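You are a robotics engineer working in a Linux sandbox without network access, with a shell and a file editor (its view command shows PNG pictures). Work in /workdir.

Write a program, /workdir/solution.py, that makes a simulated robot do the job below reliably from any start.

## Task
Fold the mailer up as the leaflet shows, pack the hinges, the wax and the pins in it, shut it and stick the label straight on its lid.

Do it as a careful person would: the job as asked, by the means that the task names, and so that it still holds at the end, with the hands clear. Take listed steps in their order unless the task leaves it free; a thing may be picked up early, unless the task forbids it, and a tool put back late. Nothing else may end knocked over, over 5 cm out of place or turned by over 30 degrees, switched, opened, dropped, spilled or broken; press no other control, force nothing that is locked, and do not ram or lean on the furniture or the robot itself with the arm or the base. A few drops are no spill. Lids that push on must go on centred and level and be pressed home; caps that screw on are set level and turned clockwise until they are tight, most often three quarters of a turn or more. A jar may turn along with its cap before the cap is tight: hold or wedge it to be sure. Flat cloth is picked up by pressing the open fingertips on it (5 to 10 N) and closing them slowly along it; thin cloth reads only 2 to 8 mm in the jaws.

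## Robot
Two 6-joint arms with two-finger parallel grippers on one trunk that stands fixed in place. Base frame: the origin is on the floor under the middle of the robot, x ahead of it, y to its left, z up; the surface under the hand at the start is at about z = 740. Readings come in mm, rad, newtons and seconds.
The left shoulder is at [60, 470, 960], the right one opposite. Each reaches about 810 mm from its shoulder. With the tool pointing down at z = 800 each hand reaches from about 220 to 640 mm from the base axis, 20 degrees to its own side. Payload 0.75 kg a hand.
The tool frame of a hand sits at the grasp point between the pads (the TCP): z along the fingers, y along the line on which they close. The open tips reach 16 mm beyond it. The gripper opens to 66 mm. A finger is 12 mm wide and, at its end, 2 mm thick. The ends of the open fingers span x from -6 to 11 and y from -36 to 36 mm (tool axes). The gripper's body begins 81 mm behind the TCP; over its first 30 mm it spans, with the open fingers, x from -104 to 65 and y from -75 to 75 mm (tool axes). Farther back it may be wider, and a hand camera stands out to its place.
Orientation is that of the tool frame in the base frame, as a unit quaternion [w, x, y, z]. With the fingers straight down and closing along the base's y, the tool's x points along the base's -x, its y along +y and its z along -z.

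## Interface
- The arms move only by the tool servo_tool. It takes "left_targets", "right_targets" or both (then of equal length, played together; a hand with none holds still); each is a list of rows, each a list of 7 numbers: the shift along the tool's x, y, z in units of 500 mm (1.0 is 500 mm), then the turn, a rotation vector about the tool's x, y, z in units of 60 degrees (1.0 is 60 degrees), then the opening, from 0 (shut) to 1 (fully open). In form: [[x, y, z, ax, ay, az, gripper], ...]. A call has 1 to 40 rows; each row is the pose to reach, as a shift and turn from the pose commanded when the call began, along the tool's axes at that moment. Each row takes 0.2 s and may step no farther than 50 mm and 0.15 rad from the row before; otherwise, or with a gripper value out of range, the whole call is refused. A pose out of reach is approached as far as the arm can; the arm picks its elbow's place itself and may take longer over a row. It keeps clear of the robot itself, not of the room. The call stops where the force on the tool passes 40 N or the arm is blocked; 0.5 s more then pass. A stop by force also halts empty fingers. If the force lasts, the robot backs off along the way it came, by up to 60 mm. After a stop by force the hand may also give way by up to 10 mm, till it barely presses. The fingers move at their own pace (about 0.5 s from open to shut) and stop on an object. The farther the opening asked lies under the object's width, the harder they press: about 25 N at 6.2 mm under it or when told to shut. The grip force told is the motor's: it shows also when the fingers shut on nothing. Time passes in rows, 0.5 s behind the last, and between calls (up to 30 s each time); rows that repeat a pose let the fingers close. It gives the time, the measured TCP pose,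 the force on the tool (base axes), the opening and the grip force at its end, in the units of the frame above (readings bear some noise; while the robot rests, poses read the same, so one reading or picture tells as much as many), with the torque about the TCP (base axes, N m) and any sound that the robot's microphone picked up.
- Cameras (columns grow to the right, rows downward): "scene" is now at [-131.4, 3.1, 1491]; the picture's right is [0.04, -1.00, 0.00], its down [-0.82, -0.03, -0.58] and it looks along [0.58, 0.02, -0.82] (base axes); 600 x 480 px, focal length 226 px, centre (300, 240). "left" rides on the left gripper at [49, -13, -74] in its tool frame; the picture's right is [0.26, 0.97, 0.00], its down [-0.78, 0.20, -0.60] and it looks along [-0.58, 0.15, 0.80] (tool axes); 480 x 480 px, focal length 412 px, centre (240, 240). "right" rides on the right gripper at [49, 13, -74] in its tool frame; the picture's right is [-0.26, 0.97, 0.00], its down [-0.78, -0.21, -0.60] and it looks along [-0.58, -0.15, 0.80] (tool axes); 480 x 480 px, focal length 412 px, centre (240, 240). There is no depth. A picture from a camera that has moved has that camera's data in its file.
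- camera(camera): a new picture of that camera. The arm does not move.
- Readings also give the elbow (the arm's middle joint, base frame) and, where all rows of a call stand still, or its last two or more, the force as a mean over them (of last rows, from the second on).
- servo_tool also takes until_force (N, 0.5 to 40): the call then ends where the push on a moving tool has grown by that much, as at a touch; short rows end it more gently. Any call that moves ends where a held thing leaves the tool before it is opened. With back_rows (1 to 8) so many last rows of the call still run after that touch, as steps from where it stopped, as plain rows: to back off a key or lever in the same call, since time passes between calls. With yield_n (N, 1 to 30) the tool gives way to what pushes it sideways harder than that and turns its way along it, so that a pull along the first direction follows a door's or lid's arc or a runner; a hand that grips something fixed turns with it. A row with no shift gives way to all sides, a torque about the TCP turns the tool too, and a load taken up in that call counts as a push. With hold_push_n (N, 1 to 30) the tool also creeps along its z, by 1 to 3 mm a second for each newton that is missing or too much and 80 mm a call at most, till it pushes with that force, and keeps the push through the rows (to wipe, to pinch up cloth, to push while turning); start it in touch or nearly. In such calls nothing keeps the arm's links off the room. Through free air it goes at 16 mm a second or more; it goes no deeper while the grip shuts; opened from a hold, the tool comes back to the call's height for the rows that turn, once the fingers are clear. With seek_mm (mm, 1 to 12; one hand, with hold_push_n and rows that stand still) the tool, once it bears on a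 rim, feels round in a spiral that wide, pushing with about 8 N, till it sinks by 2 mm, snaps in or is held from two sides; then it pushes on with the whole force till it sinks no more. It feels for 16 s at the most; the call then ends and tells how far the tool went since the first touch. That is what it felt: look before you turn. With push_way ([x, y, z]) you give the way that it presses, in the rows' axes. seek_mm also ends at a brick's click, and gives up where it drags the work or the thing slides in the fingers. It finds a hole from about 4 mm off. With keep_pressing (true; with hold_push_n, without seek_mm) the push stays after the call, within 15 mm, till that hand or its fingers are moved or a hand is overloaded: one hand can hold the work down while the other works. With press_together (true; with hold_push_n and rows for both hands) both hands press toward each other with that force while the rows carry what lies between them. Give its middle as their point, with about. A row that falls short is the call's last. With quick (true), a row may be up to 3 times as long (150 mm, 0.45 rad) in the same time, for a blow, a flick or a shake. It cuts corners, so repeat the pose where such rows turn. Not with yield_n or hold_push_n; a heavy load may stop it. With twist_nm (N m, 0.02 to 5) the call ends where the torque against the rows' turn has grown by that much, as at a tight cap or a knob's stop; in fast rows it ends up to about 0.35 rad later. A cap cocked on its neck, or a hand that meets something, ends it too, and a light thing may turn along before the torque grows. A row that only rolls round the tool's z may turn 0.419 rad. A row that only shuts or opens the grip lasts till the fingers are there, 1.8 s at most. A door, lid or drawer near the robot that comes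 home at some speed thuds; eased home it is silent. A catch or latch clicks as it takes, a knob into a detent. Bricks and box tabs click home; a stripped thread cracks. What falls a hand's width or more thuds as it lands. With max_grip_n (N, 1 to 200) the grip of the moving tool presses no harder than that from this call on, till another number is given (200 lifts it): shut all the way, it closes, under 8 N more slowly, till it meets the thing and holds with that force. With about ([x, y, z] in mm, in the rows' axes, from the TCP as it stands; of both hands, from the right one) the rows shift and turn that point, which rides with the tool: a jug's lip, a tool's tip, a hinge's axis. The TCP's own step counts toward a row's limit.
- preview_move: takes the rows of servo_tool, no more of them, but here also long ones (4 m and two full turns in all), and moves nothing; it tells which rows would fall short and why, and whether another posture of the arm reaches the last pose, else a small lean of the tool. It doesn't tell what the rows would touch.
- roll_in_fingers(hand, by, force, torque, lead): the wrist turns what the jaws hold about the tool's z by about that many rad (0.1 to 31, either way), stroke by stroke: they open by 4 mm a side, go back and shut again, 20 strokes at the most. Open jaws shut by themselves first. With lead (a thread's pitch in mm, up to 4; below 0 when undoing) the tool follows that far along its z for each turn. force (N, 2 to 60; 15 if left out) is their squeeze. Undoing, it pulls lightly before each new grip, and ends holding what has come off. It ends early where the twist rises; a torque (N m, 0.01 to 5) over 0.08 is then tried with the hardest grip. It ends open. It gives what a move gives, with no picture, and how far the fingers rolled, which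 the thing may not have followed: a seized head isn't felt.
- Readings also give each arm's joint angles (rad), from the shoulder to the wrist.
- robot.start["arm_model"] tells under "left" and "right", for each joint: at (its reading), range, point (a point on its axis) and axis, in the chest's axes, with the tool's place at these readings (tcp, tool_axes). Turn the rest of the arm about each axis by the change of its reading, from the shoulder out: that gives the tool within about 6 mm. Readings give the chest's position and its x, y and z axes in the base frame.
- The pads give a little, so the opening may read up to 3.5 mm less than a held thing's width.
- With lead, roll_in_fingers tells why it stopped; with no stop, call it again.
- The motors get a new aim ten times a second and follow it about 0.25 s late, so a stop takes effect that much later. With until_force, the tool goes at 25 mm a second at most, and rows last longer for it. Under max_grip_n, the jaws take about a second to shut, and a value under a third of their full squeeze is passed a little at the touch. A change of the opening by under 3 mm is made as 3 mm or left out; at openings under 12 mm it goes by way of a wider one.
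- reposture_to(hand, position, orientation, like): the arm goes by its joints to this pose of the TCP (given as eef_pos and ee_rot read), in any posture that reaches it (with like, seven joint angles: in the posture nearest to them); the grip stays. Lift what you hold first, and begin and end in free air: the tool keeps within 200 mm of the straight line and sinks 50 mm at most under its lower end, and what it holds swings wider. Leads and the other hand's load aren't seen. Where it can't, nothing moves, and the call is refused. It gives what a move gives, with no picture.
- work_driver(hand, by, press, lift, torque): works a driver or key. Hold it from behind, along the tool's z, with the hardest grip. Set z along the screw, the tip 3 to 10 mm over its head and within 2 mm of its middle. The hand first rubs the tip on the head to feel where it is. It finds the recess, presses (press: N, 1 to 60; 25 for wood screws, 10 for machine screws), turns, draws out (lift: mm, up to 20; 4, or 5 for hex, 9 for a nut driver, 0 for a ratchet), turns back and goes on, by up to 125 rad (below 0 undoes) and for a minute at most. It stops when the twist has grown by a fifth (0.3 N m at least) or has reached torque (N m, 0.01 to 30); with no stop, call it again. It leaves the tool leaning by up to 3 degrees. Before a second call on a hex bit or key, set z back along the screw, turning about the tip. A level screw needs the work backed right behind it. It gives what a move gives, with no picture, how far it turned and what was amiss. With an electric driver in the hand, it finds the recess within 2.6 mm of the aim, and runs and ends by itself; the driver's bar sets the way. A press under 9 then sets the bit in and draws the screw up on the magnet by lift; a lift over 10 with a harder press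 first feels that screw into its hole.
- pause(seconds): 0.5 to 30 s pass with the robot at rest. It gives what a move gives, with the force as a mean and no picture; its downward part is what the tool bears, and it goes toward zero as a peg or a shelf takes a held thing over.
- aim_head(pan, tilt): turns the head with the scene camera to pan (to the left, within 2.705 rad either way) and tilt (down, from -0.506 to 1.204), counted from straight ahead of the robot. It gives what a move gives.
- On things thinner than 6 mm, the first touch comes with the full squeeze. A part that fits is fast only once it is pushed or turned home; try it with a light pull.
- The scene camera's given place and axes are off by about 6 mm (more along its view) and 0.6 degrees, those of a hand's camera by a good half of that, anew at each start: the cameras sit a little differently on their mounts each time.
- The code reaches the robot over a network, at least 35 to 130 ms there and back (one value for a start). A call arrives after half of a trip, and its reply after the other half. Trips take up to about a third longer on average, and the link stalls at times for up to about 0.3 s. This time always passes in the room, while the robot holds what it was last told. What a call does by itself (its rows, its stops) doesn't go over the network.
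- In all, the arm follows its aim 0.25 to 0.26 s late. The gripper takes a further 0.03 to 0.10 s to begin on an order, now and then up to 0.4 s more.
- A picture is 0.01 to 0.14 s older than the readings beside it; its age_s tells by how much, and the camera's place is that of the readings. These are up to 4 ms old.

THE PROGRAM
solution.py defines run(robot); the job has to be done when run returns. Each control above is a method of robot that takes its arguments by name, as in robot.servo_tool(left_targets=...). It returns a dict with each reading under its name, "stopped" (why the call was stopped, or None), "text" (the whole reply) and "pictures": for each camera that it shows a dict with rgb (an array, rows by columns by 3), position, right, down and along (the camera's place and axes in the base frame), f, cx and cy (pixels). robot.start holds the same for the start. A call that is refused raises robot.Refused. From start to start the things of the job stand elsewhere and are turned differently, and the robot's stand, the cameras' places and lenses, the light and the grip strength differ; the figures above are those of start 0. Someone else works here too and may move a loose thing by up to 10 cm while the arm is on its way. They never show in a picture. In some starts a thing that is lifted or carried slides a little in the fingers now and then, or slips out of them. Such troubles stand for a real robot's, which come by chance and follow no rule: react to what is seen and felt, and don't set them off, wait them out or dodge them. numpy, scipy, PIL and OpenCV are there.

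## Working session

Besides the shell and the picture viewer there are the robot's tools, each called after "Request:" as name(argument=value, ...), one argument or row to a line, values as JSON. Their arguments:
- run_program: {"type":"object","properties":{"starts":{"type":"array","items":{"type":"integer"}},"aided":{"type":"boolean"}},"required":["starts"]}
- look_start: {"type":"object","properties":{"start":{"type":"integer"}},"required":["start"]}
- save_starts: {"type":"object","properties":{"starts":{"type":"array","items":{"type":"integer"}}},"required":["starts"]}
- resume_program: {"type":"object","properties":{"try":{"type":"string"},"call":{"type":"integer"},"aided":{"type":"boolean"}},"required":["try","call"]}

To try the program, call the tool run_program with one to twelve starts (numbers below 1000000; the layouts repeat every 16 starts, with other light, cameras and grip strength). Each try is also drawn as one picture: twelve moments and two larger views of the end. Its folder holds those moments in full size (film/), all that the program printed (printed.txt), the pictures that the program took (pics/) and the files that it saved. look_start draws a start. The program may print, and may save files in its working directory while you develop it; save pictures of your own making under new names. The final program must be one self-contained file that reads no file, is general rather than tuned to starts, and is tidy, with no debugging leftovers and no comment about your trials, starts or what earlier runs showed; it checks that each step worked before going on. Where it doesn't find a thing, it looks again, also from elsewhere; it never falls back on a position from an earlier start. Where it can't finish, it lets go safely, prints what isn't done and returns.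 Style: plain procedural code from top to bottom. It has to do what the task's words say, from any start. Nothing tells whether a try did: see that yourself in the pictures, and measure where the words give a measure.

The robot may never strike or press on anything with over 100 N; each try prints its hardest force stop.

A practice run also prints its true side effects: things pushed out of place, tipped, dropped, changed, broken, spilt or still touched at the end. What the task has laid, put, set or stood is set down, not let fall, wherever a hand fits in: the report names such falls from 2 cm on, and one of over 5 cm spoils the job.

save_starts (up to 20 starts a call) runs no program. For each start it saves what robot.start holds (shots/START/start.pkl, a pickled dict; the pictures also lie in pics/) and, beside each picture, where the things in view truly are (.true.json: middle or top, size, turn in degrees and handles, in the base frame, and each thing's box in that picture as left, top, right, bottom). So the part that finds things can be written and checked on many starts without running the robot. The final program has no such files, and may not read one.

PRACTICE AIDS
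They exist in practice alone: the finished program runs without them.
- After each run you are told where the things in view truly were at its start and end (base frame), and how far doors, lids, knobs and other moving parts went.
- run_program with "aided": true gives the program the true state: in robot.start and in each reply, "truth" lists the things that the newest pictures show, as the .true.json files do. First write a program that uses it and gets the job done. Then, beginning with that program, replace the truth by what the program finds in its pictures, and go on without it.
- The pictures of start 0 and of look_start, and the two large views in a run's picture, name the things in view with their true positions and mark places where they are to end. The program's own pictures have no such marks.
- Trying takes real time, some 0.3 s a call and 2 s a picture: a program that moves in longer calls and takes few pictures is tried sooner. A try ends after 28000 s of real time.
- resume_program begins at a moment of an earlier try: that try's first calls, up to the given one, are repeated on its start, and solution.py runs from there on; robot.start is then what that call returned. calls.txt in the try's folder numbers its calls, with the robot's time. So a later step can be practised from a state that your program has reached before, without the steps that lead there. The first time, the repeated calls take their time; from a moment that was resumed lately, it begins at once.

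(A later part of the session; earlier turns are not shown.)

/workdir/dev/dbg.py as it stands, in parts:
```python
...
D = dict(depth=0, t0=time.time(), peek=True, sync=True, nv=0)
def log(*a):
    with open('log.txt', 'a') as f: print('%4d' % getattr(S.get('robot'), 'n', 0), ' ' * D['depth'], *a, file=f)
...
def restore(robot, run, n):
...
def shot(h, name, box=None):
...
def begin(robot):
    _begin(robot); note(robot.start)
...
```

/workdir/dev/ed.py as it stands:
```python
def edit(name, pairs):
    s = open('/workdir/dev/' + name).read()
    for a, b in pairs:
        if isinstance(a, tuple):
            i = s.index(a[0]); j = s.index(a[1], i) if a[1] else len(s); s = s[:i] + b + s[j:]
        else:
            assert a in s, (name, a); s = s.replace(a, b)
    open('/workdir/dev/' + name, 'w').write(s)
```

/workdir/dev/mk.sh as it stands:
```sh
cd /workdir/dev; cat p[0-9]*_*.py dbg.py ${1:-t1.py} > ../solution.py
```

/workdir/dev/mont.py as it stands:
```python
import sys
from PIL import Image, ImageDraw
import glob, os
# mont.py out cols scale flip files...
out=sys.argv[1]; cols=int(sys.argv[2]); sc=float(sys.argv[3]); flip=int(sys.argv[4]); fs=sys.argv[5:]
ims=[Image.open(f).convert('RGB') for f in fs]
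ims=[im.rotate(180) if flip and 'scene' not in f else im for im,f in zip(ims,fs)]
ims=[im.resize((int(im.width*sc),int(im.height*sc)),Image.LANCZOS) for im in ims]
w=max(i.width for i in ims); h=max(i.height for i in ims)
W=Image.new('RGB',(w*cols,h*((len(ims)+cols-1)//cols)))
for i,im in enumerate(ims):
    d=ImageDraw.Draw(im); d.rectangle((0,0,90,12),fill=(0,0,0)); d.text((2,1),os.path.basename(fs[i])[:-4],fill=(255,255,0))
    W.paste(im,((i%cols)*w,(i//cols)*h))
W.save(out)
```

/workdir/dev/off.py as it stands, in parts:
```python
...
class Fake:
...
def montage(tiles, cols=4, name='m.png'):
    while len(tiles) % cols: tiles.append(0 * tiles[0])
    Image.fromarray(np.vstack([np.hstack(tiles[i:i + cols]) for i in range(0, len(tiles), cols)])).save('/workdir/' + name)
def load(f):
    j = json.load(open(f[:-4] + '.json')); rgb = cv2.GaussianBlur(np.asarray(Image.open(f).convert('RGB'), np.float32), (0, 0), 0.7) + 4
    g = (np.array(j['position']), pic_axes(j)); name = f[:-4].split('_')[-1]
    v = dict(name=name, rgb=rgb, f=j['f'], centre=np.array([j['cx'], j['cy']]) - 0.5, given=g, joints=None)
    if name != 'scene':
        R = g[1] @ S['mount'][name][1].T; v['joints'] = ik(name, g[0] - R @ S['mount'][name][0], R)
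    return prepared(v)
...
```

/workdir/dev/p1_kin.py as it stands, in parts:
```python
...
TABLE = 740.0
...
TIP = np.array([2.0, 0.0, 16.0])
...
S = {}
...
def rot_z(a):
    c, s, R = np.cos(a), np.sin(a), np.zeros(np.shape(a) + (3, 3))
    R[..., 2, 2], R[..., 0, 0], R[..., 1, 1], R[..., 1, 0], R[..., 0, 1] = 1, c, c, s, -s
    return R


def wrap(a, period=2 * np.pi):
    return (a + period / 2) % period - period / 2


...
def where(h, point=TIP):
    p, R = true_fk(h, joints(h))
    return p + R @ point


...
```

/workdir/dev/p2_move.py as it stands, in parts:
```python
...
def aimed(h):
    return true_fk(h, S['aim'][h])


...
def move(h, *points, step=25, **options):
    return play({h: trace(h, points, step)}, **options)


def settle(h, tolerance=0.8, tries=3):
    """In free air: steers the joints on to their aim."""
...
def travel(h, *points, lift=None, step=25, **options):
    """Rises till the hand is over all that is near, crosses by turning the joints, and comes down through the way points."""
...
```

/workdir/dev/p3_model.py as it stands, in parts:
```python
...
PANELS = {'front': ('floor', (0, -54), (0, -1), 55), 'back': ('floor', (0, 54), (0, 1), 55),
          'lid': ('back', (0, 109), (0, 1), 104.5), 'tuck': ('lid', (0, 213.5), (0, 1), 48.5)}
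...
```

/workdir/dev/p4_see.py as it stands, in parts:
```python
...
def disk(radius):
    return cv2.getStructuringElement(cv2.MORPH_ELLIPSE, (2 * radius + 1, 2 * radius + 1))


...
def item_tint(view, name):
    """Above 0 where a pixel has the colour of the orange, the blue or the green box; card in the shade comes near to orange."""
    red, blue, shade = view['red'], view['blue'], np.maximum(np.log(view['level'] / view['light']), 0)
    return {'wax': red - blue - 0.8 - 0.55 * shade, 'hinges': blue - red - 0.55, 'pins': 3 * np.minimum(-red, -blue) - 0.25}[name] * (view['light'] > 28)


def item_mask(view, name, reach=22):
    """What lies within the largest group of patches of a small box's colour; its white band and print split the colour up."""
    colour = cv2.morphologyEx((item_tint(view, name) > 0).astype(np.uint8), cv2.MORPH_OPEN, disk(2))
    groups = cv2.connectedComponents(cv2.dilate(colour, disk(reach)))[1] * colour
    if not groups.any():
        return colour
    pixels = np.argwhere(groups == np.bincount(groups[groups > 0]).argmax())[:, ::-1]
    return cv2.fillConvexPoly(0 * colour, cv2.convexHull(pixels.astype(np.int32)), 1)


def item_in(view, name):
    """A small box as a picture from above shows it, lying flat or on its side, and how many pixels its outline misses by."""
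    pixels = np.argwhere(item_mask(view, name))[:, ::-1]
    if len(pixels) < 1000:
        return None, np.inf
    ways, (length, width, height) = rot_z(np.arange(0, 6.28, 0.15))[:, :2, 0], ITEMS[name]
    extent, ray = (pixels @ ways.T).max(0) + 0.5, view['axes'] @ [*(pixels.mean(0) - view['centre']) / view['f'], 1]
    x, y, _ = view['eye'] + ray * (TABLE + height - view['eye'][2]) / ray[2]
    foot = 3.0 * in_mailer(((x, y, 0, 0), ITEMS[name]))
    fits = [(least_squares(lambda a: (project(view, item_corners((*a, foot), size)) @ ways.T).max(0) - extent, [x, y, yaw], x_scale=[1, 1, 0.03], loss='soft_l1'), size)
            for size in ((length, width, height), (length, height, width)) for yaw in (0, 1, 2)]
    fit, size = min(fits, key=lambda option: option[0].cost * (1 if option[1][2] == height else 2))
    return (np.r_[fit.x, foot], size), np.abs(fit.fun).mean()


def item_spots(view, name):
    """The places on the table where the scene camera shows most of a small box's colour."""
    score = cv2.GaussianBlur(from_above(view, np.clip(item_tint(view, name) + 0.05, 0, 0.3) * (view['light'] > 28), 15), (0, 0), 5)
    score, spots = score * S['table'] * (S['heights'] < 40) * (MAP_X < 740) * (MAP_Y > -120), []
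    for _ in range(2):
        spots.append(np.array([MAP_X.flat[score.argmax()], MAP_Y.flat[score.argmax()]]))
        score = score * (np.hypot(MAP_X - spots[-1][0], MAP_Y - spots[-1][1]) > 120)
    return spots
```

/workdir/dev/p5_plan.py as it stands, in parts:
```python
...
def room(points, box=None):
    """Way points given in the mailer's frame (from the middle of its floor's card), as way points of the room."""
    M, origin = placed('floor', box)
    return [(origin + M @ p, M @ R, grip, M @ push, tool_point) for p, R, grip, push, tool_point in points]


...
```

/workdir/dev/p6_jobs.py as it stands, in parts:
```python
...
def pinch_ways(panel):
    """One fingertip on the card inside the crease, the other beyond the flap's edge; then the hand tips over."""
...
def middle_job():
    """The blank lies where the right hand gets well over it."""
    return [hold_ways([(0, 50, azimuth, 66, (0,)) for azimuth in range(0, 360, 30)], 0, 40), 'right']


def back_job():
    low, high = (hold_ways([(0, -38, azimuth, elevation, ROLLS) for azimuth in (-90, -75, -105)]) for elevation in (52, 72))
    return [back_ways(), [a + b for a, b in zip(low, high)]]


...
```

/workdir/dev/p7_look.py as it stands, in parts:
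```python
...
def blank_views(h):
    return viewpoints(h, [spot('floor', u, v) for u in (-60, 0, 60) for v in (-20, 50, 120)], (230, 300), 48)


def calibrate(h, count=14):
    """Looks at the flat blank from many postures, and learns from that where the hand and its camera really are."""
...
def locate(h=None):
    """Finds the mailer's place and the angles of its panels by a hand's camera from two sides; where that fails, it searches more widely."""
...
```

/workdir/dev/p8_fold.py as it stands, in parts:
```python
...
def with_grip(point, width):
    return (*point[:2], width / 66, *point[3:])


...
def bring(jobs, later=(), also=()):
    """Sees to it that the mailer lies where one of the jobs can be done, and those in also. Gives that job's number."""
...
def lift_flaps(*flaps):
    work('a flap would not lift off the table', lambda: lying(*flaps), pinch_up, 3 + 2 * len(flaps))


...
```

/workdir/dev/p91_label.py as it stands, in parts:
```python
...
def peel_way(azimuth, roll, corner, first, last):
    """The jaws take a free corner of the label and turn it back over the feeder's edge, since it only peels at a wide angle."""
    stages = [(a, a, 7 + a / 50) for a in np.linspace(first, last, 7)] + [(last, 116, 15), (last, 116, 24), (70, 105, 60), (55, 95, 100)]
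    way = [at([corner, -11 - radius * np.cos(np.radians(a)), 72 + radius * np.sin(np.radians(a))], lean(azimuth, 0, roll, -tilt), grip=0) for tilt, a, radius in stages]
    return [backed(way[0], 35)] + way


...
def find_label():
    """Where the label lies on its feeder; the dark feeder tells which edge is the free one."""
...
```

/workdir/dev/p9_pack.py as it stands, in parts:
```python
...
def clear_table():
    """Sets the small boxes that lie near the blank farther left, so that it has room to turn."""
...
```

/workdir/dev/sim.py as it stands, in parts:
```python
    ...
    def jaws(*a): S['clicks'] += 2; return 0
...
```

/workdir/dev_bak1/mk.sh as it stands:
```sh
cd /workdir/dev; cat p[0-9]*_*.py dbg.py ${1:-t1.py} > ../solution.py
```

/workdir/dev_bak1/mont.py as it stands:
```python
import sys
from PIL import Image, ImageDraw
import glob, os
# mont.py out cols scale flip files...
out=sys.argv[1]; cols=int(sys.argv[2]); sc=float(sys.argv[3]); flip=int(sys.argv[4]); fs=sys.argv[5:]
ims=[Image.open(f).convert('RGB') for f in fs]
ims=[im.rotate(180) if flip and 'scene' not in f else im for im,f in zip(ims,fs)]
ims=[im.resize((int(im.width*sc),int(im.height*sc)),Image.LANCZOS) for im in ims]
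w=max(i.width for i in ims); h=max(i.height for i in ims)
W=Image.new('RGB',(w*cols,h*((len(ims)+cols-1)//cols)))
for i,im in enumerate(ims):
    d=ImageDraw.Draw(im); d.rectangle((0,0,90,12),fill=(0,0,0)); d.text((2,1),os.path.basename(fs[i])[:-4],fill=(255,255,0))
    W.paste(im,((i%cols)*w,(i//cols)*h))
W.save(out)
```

```bash
cd /workdir; cat dev/off.py | head -50; python dev/mont.py m.png 4 0.6 0 runs/114_start44/pics/{881,883,885,899}_left.png
```

```text
import pickle, sys, time, json, glob
exec(open('/workdir/solution.py').read())
from PIL import Image
class Fake:
    Refused = KeyboardInterrupt
    def __init__(s, n): s.start = pickle.load(open(f'/workdir/shots/{n}/start.pkl', 'rb')); s.pics = s.start['pictures']
    def camera(s, camera): return dict(s.start, pictures=s.pics)
def true_things(n): return {t['name']: t for c in ('left', 'right', 'scene') for t in json.load(open(f'/workdir/shots/{n}/pics/000_{c}.true.json'))['things']}
def fake_heights(n):
    begin(Fake(n)); T = S['T'] = true_things(n); m = T['mailer']
    S['box'] = dict({k: 0.0 for k in PANELS}, x=m['centre'][0], y=m['centre'][1], yaw=np.radians(m['yaw']))
    view = look('scene'); map_things(view); H = np.zeros(MAP_X.shape, np.float32)
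    def put(c, size, yaw, h):
        P = np.array([(a * size[0] / 2, b * size[1] / 2, 0) for a, b in ((1, 1), (1, -1), (-1, -1), (-1, 1))]) @ rot_z(np.radians(yaw)).T + [c[0], c[1], 0]
        cv2.fillPoly(H, [np.round(cells(P)).astype(np.int32)], h)
    table, card = table_and_card(view)
    for k in ('hinges', 'wax', 'pins'): put(T[k]['centre'], T[k]['size'], T[k]['yaw'], T[k]['size'][2])
    L = T['label']; d = rot_z(np.radians(L['yaw']))[:, 1]
    put(L['centre'] + 48 * d, (120, 118), L['yaw'], 76); put(L['centre'], (90, 70), L['yaw'], 76)
    white = cv2.morphologyEx(((from_above(view, view['light']) > 140) & ~table & ~card & (MAP_X > 560) & (H == 0) & (np.abs(MAP_Y - 100) < 420)).astype(np.uint8), cv2.MORPH_OPEN, np.ones((3, 3)))
    k, lab, st, _ = cv2.connectedComponentsWithStats(white)
    for i in range(1, k):
        if st[i, 4] > 600:
            hull = cv2.convexHull(np.argwhere(lab == i)[:, ::-1].astype(np.int32)); cv2.fillPoly(H, [hull], 300)
            x0 = MAP_X[lab == i].min()
            if x0 < 800: H[(MAP_X > x0 + 10) & (MAP_Y > -50) & (MAP_Y < 300)] = 300
    S['heights'] = cv2.dilate(H, disk(2))
    return view
def draw(im, box, col):
    for k, sh in SHAPES.items():
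        R, p = placed(k, box); cv2.polylines(im, [np.round(cells(np.c_[sh, np.zeros(len(sh))] @ R.T + p)).astype(np.int32)], True, col, 1)
def montage(tiles, cols=4, name='m.png'):
    while len(tiles) % cols: tiles.append(0 * tiles[0])
    Image.fromarray(np.vstack([np.hstack(tiles[i:i + cols]) for i in range(0, len(tiles), cols)])).save('/workdir/' + name)
def load(f):
    j = json.load(open(f[:-4] + '.json')); rgb = cv2.GaussianBlur(np.asarray(Image.open(f).convert('RGB'), np.float32), (0, 0), 0.7) + 4
    g = (np.array(j['position']), pic_axes(j)); name = f[:-4].split('_')[-1]
    v = dict(name=name, rgb=rgb, f=j['f'], centre=np.array([j['cx'], j['cy']]) - 0.5, given=g, joints=None)
    if name != 'scene':
        R = g[1] @ S['mount'][name][1].T; v['joints'] = ik(name, g[0] - R @ S['mount'][name][0], R)
    return prepared(v)
def overlay(v, box, col=(255, 0, 0), im=None):
    im = np.ascontiguousarray(v['rgb'].clip(0, 255).astype(np.uint8)) if im is None else im
    for k, sh in SHAPES.items():
        R, p = placed(k, box); cv2.polylines(im, [np.round(project(v, np.c_[sh, np.zeros(len(sh))] @ R.T + p).clip(-3000, 3000) * 16).astype(np.int32)], True, col, 1, cv2.LINE_AA, 4)
    return im
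class NoRobot: start = None; Refused = KeyboardInterrupt
def log(*a): print(*a)Traceback (most recent call last):
  File "/workdir/dev/mont.py", line 6, in <module>
    ims=[Image.open(f).convert('RGB') for f in fs]
         ~~~~~~~~~~^^^
    fp = builtins.open(filename, "rb")
FileNotFoundError: [Errno 2] No such file or directory: 'runs/114_start44/pics/899_left.png'
```

View /workdir/m.png

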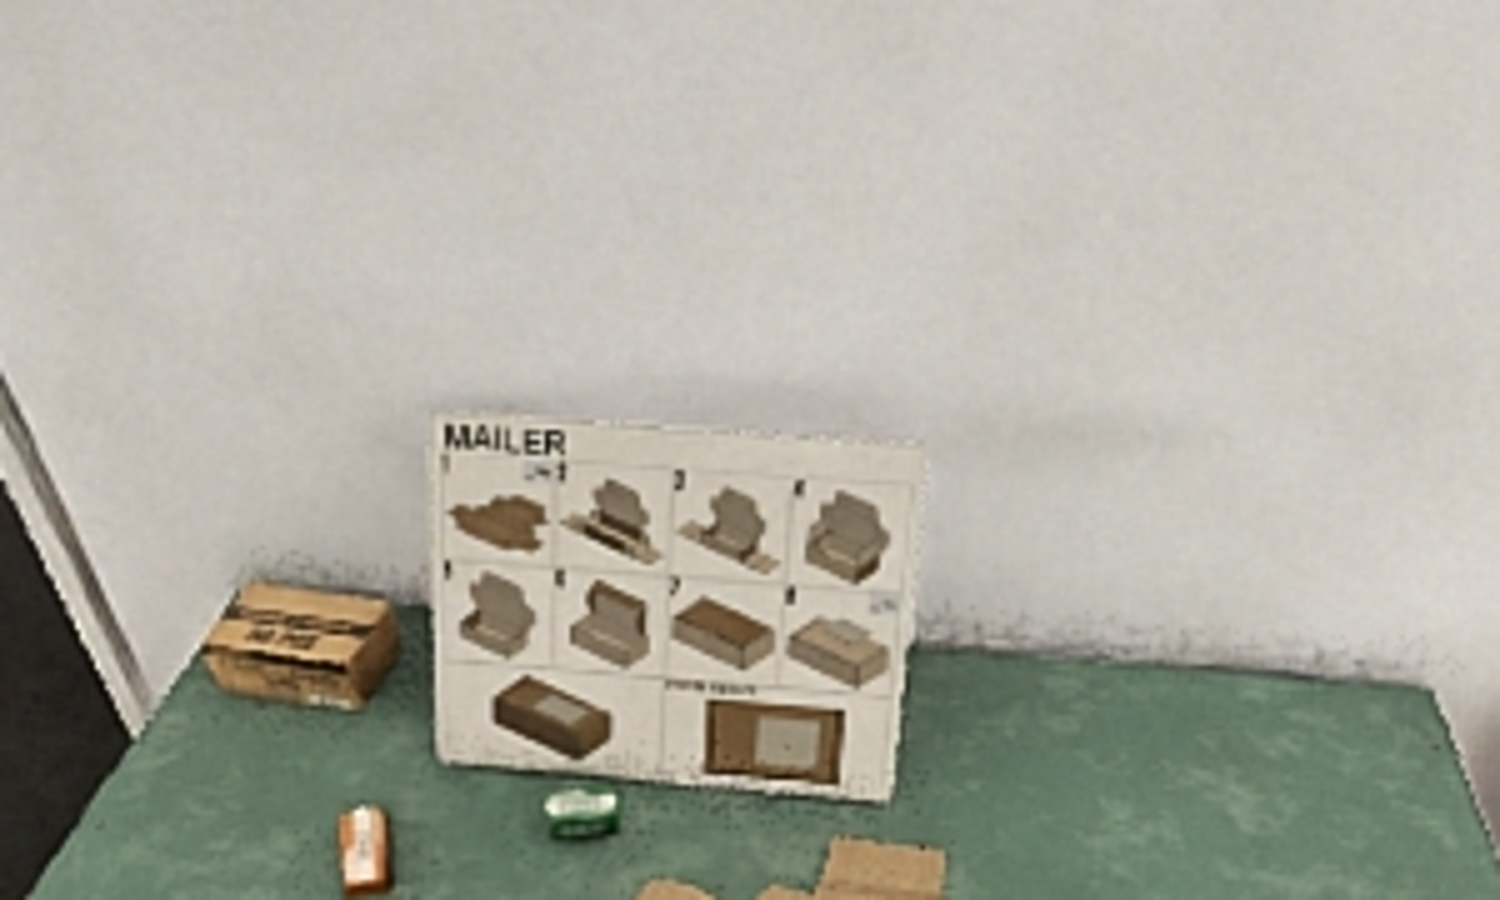

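```bash
cd /workdir; ls runs/114_start44/pics/*left.png | sed 's/.*\///; s/_left.png//' | sort -n | awk '$1>850 && $1<950' | tr '\n' ' '; sed -n 155,163p runs/114_start44/log.txt | cut -c1-150; python dev/mont.py m.png 4 0.6 0 $(ls runs/114_start44/pics/8[7-9]?_left.png | tail -n +3 | head -4)
```

```text
863 866 869 871 873 875 877 879 881 883 885 887 894 897 900 904 915 917 919 924 926 928 930 932 934 936 938 940 942 944 946 948  857    grip l 35.4 9.6
 865    item? wax 91.9
 867    item? wax 91.1
 869    item? wax 59.1
 873    item? wax 91.0
 875    item? wax 50.3
 877    item? wax 62.3
 879    item? wax 19.9
 881    item? wax 29.3
```

View /workdir/m.png

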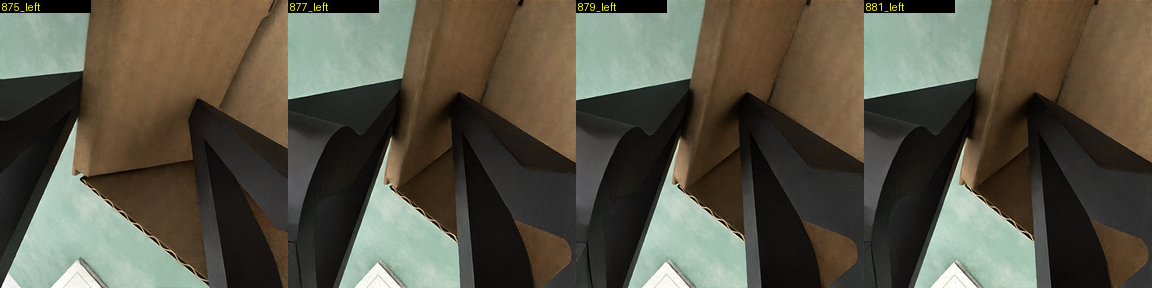

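```bash
cd /workdir; sed -n '865p;867p' runs/114_start44/calls.txt | cut -c1-200; cat runs/114_start44/pics/875_left.json | cut -c1-400; ls runs/114_start44/pics/*.png | wc -l; grep -c camera runs/114_start44/calls.txt; ls runs/114_start44/pics/*.png | sed 's/.*\///' | sort -n | tail -2; wc -l runs/114_start44/calls.txt
```

```text
865 2094.7 s camera
867 2097.0 s camera
{"position": [363.2, 131.0, 856.8], "right": [-0.305, 0.7581, -0.5764], "down": [0.7558, 0.561, 0.3379], "along": [0.5794, -0.3326, -0.7441], "f": 412.4, "cx": 240.0, "cy": 240.0, "age_s": 0.035}
369
366
1504_left.png
1506_left.png
1455 runs/114_start44/calls.txt
```

```bash
cd /workdir; cat >> dev/off.py <<'EOF'

def pic_of(run, n):
    folder = glob.glob('/workdir/runs/%s*' % run)[0]
    calls = [int(l.split()[0]) for l in open(folder + '/calls.txt') if 'camera' in l]
    pics = sorted(glob.glob(folder + '/pics/*.png'), key=lambda f: int(f.split('/')[-1].split('_')[0]))[3:]
    return pics[calls.index(n)]
EOF
sh dev/mk.sh; cat > dev/j8.py <<'EOF'
exec(open('/workdir/dev/off.py').read())
begin(Fake(0)); restore(NoRobot, '114_start44', 948 - 0) if 0 else None
import gzip
f = sorted(glob.glob('/workdir/runs/114_start44/mark_*.pkl'), key=lambda f: int(f.split('_')[-1][:-4])); k = [int(x.split('_')[-1][:-4]) for x in f]; n = min(x for x in k if x >= 948)
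restore(NoRobot, '114_start44', n); print(S['green'], S['warmth'], S['items'])
tiles = []
for n in (865, 867, 869, 873):
    v = load(pic_of('114_start44', n)); im = v['rgb'].clip(0, 255).astype(np.uint8)
    t = item_tint(v, 'wax'); tiles += [im[::2, ::2], np.dstack([np.clip(128 + 200 * t, 0, 255), 255 * (t > 0), 100 * item_mask(v, 'wax')]).astype(np.uint8)[::2, ::2]]
    print(v['level'])
montage(tiles, 4)
EOF
python dev/j8.py
```

```text
{'left': array([-0.1, -0.1], dtype=float32), 'right': array([-0.1, -0.1], dtype=float32), 'scene': array([-0.2, -0.1], dtype=float32)} {'left': [np.float64(0.3565235361456871), np.float64(0.35611542314291), np.float64(0.36401741206645966), np.float64(0.32528336346149445), np.float64(0.3319302350282669), np.float64(0.3387724980711937), np.float64(0.3452814966440201)], 'right': [np.float64(0.36699558049440384), np.float64(0.3545549288392067), np.float64(0.3516324907541275), np.float64(0.3403285965323448), np.float64(0.363369420170784), np.float64(0.3633580729365349), np.float64(0.34454840421676636)], 'scene': [np.float64(0.39543967694044113), np.float64(0.3957386910915375), np.float64(0.39471060037612915), np.float64(0.3950917422771454), np.float64(0.3958176374435425), np.float64(0.3946954533457756), np.float64(0.396152138710022)]} {'wax': (array([382.7, 173.2,   3.1,   0. ]), (85, 36, 20)), 'hinges': (array([402.3, 556.2,   1.6,   0. ]), (88, 44, 26)), 'pins': (array([470.3, 664.1,   0. ,   0. ]), (60, 40, 24))}
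163.47238
169.2958
158.46938
187.84247
```

View /workdir/m.png

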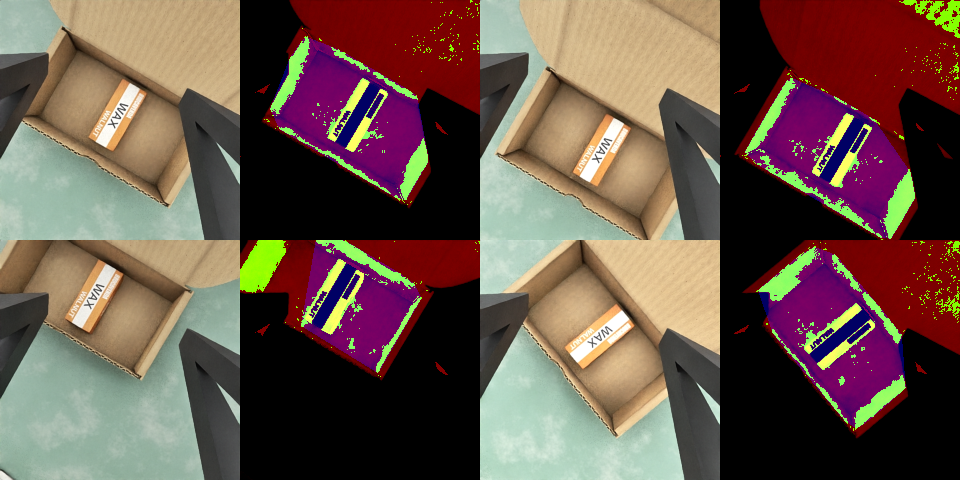

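```bash
cd /workdir/dev; cat > e1.py <<'EOF'
from ed import edit
edit('p4_see.py', [
("def item_mask(view, name, reach=22):", "def item_mask(view, name, reach=22, purity=0.0):"),
("    colour = cv2.morphologyEx((item_tint(view, name) > 0).astype(np.uint8), cv2.MORPH_OPEN, disk(2))\n",
 "    tint = cv2.morphologyEx(item_tint(view, name), cv2.MORPH_OPEN, disk(2))\n    colour = (tint > max(purity * tint.max(), 0)).astype(np.uint8)\n"),
("def item_in(view, name):", "def item_fit(view, name, purity):"),
("np.argwhere(item_mask(view, name))", "np.argwhere(item_mask(view, name, 22, purity))"),
("def item_spots(", '''def item_in(view, name):
    return min((item_fit(view, name, purity) for purity in (0, 0.25, 0.5)), key=lambda found: found[1])


def item_spots('''),
])
EOF
python e1.py; sh mk.sh; cd ..; cat > dev/j8.py <<'EOF'
exec(open('/workdir/dev/off.py').read())
begin(Fake(0)); restore(NoRobot, '114_start44', 948)
for n in (865, 867, 869, 873, 875, 877, 879):
    v = load(pic_of('114_start44', n))
    print(n, [(round(r[1], 1), r[0] and (r[0][0][:2], r[0][1][2])) for r in [item_fit(v, 'wax', p) for p in (0, 0.25, 0.5)]], cv2.morphologyEx(item_tint(v, 'wax'), cv2.MORPH_OPEN, disk(2)).max())
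EOF
python dev/j8.py
```

```text
865 [(np.float64(91.2), (array([346.2, 114.7]), 20)), (np.float64(1.0), (array([382.6, 173.1]), 20)), (np.float64(1.6), (array([382.7, 173.3]), 20))] 0.7650053650076005
867 [(np.float64(91.1), (array([429.3, 235.9]), 20)), (np.float64(0.8), (array([382.2, 172.8]), 20)), (np.float64(1.5), (array([382.2, 172.8]), 20))] 0.8323384005894494
869 [(np.float64(59.2), (array([340.3, 176.6]), 20)), (np.float64(0.9), (array([382.5, 173.4]), 20)), (np.float64(1.8), (array([383. , 173.8]), 20))] 0.8672934630458895
873 [(np.float64(90.5), (array([377.3,  86.8]), 20)), (np.float64(0.5), (array([382.3, 173.3]), 20)), (np.float64(1.1), (array([382.3, 173.3]), 20))] 0.6980913315446293
875 [(np.float64(50.2), (array([394.9, 245.5]), 20)), (np.float64(1.2), (array([381.7, 172.6]), 20)), (np.float64(2.1), (array([381.6, 172.5]), 20))] 0.8720810818917331
877 [(np.float64(62.4), (array([367.9, 146.7]), 20)), (np.float64(0.8), (array([382., 174.]), 20)), (np.float64(2.1), (array([382.1, 174.3]), 20))] 1.059056442325194
879 [(np.float64(20.0), (array([745.1, 656.4]), 20)), (np.float64(21.3), (array([749. , 658.3]), 20)), (inf, None)] 0.0639936916654118
```

```bash
cd /workdir/dev; cat > t2.py <<'EOF'
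D['spare'] = 1
def labf():
    L = S['T'].get('label'); return L and (rot_z(-S['label'][2]) @ (np.array(L['centre']) - [*S['label'][:2], TABLE]), round(wrap(L['yaw'] - np.degrees(S['label'][2]), 360)), L['tilt'], 'label' in S['fresh'])
def _run(robot):
    begin(robot)
    S['box'] = dict({panel: 0.0 for panel in PANELS}, x=420.0, y=100.0, yaw=0.0)
    try:
        calibrate('left')
        clear_table()
        if len(blank_views('right')[0]) < 100:
            locate()
            bring([middle_job()], [[pinch_ways('tuck')], back_job()])
        calibrate('right')
        find_label()
        locate()
        try:
            lift_flaps('tuck'); lift_flaps('front'); lift_flaps('inner-', 'inner+')
        except Failed: pass
        find_label()
        grips = sorted(S['label_grips'], key=lambda g: S['label_grips'][g][0]); grip = grips[int(abs(S['label'][0]) * 100) % len(grips)]
        h, (_, first, last) = 'right', S['label_grips'][grip]
        log('PEEL', grip, first, last, len(grips))
        points = room(peel_way(*grip, first, last), dict(zip(('x', 'y', 'yaw'), S['label'])))
        travel(h, with_grip(points[0], 40)); settle(h)
        move(h, with_grip(points[1], 40), step=6); settle(h)
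        shot(h, 'in'); log('in', labf(), where(h) - aimed(h)[0] - aimed(h)[1] @ TIP)
        jaws(h, 0); shot(h, 'shut'); log('shut', labf())
        move(h, *points[2:9], step=5); shot(h, 'mid'); log('mid', labf(), where(h) - aimed(h)[0] - aimed(h)[1] @ TIP)
        move(h, *points[9:], step=5); shot(h, 'end'); shot('scene', 'end'); log('end', labf())
    except (Failed, Bumped, robot.Refused) as reason:
        print('Not done, from this step on:', reason)
EOF
sh mk.sh t2.py; cd ..; python -c "import solution"
```

```text
(no output)
```

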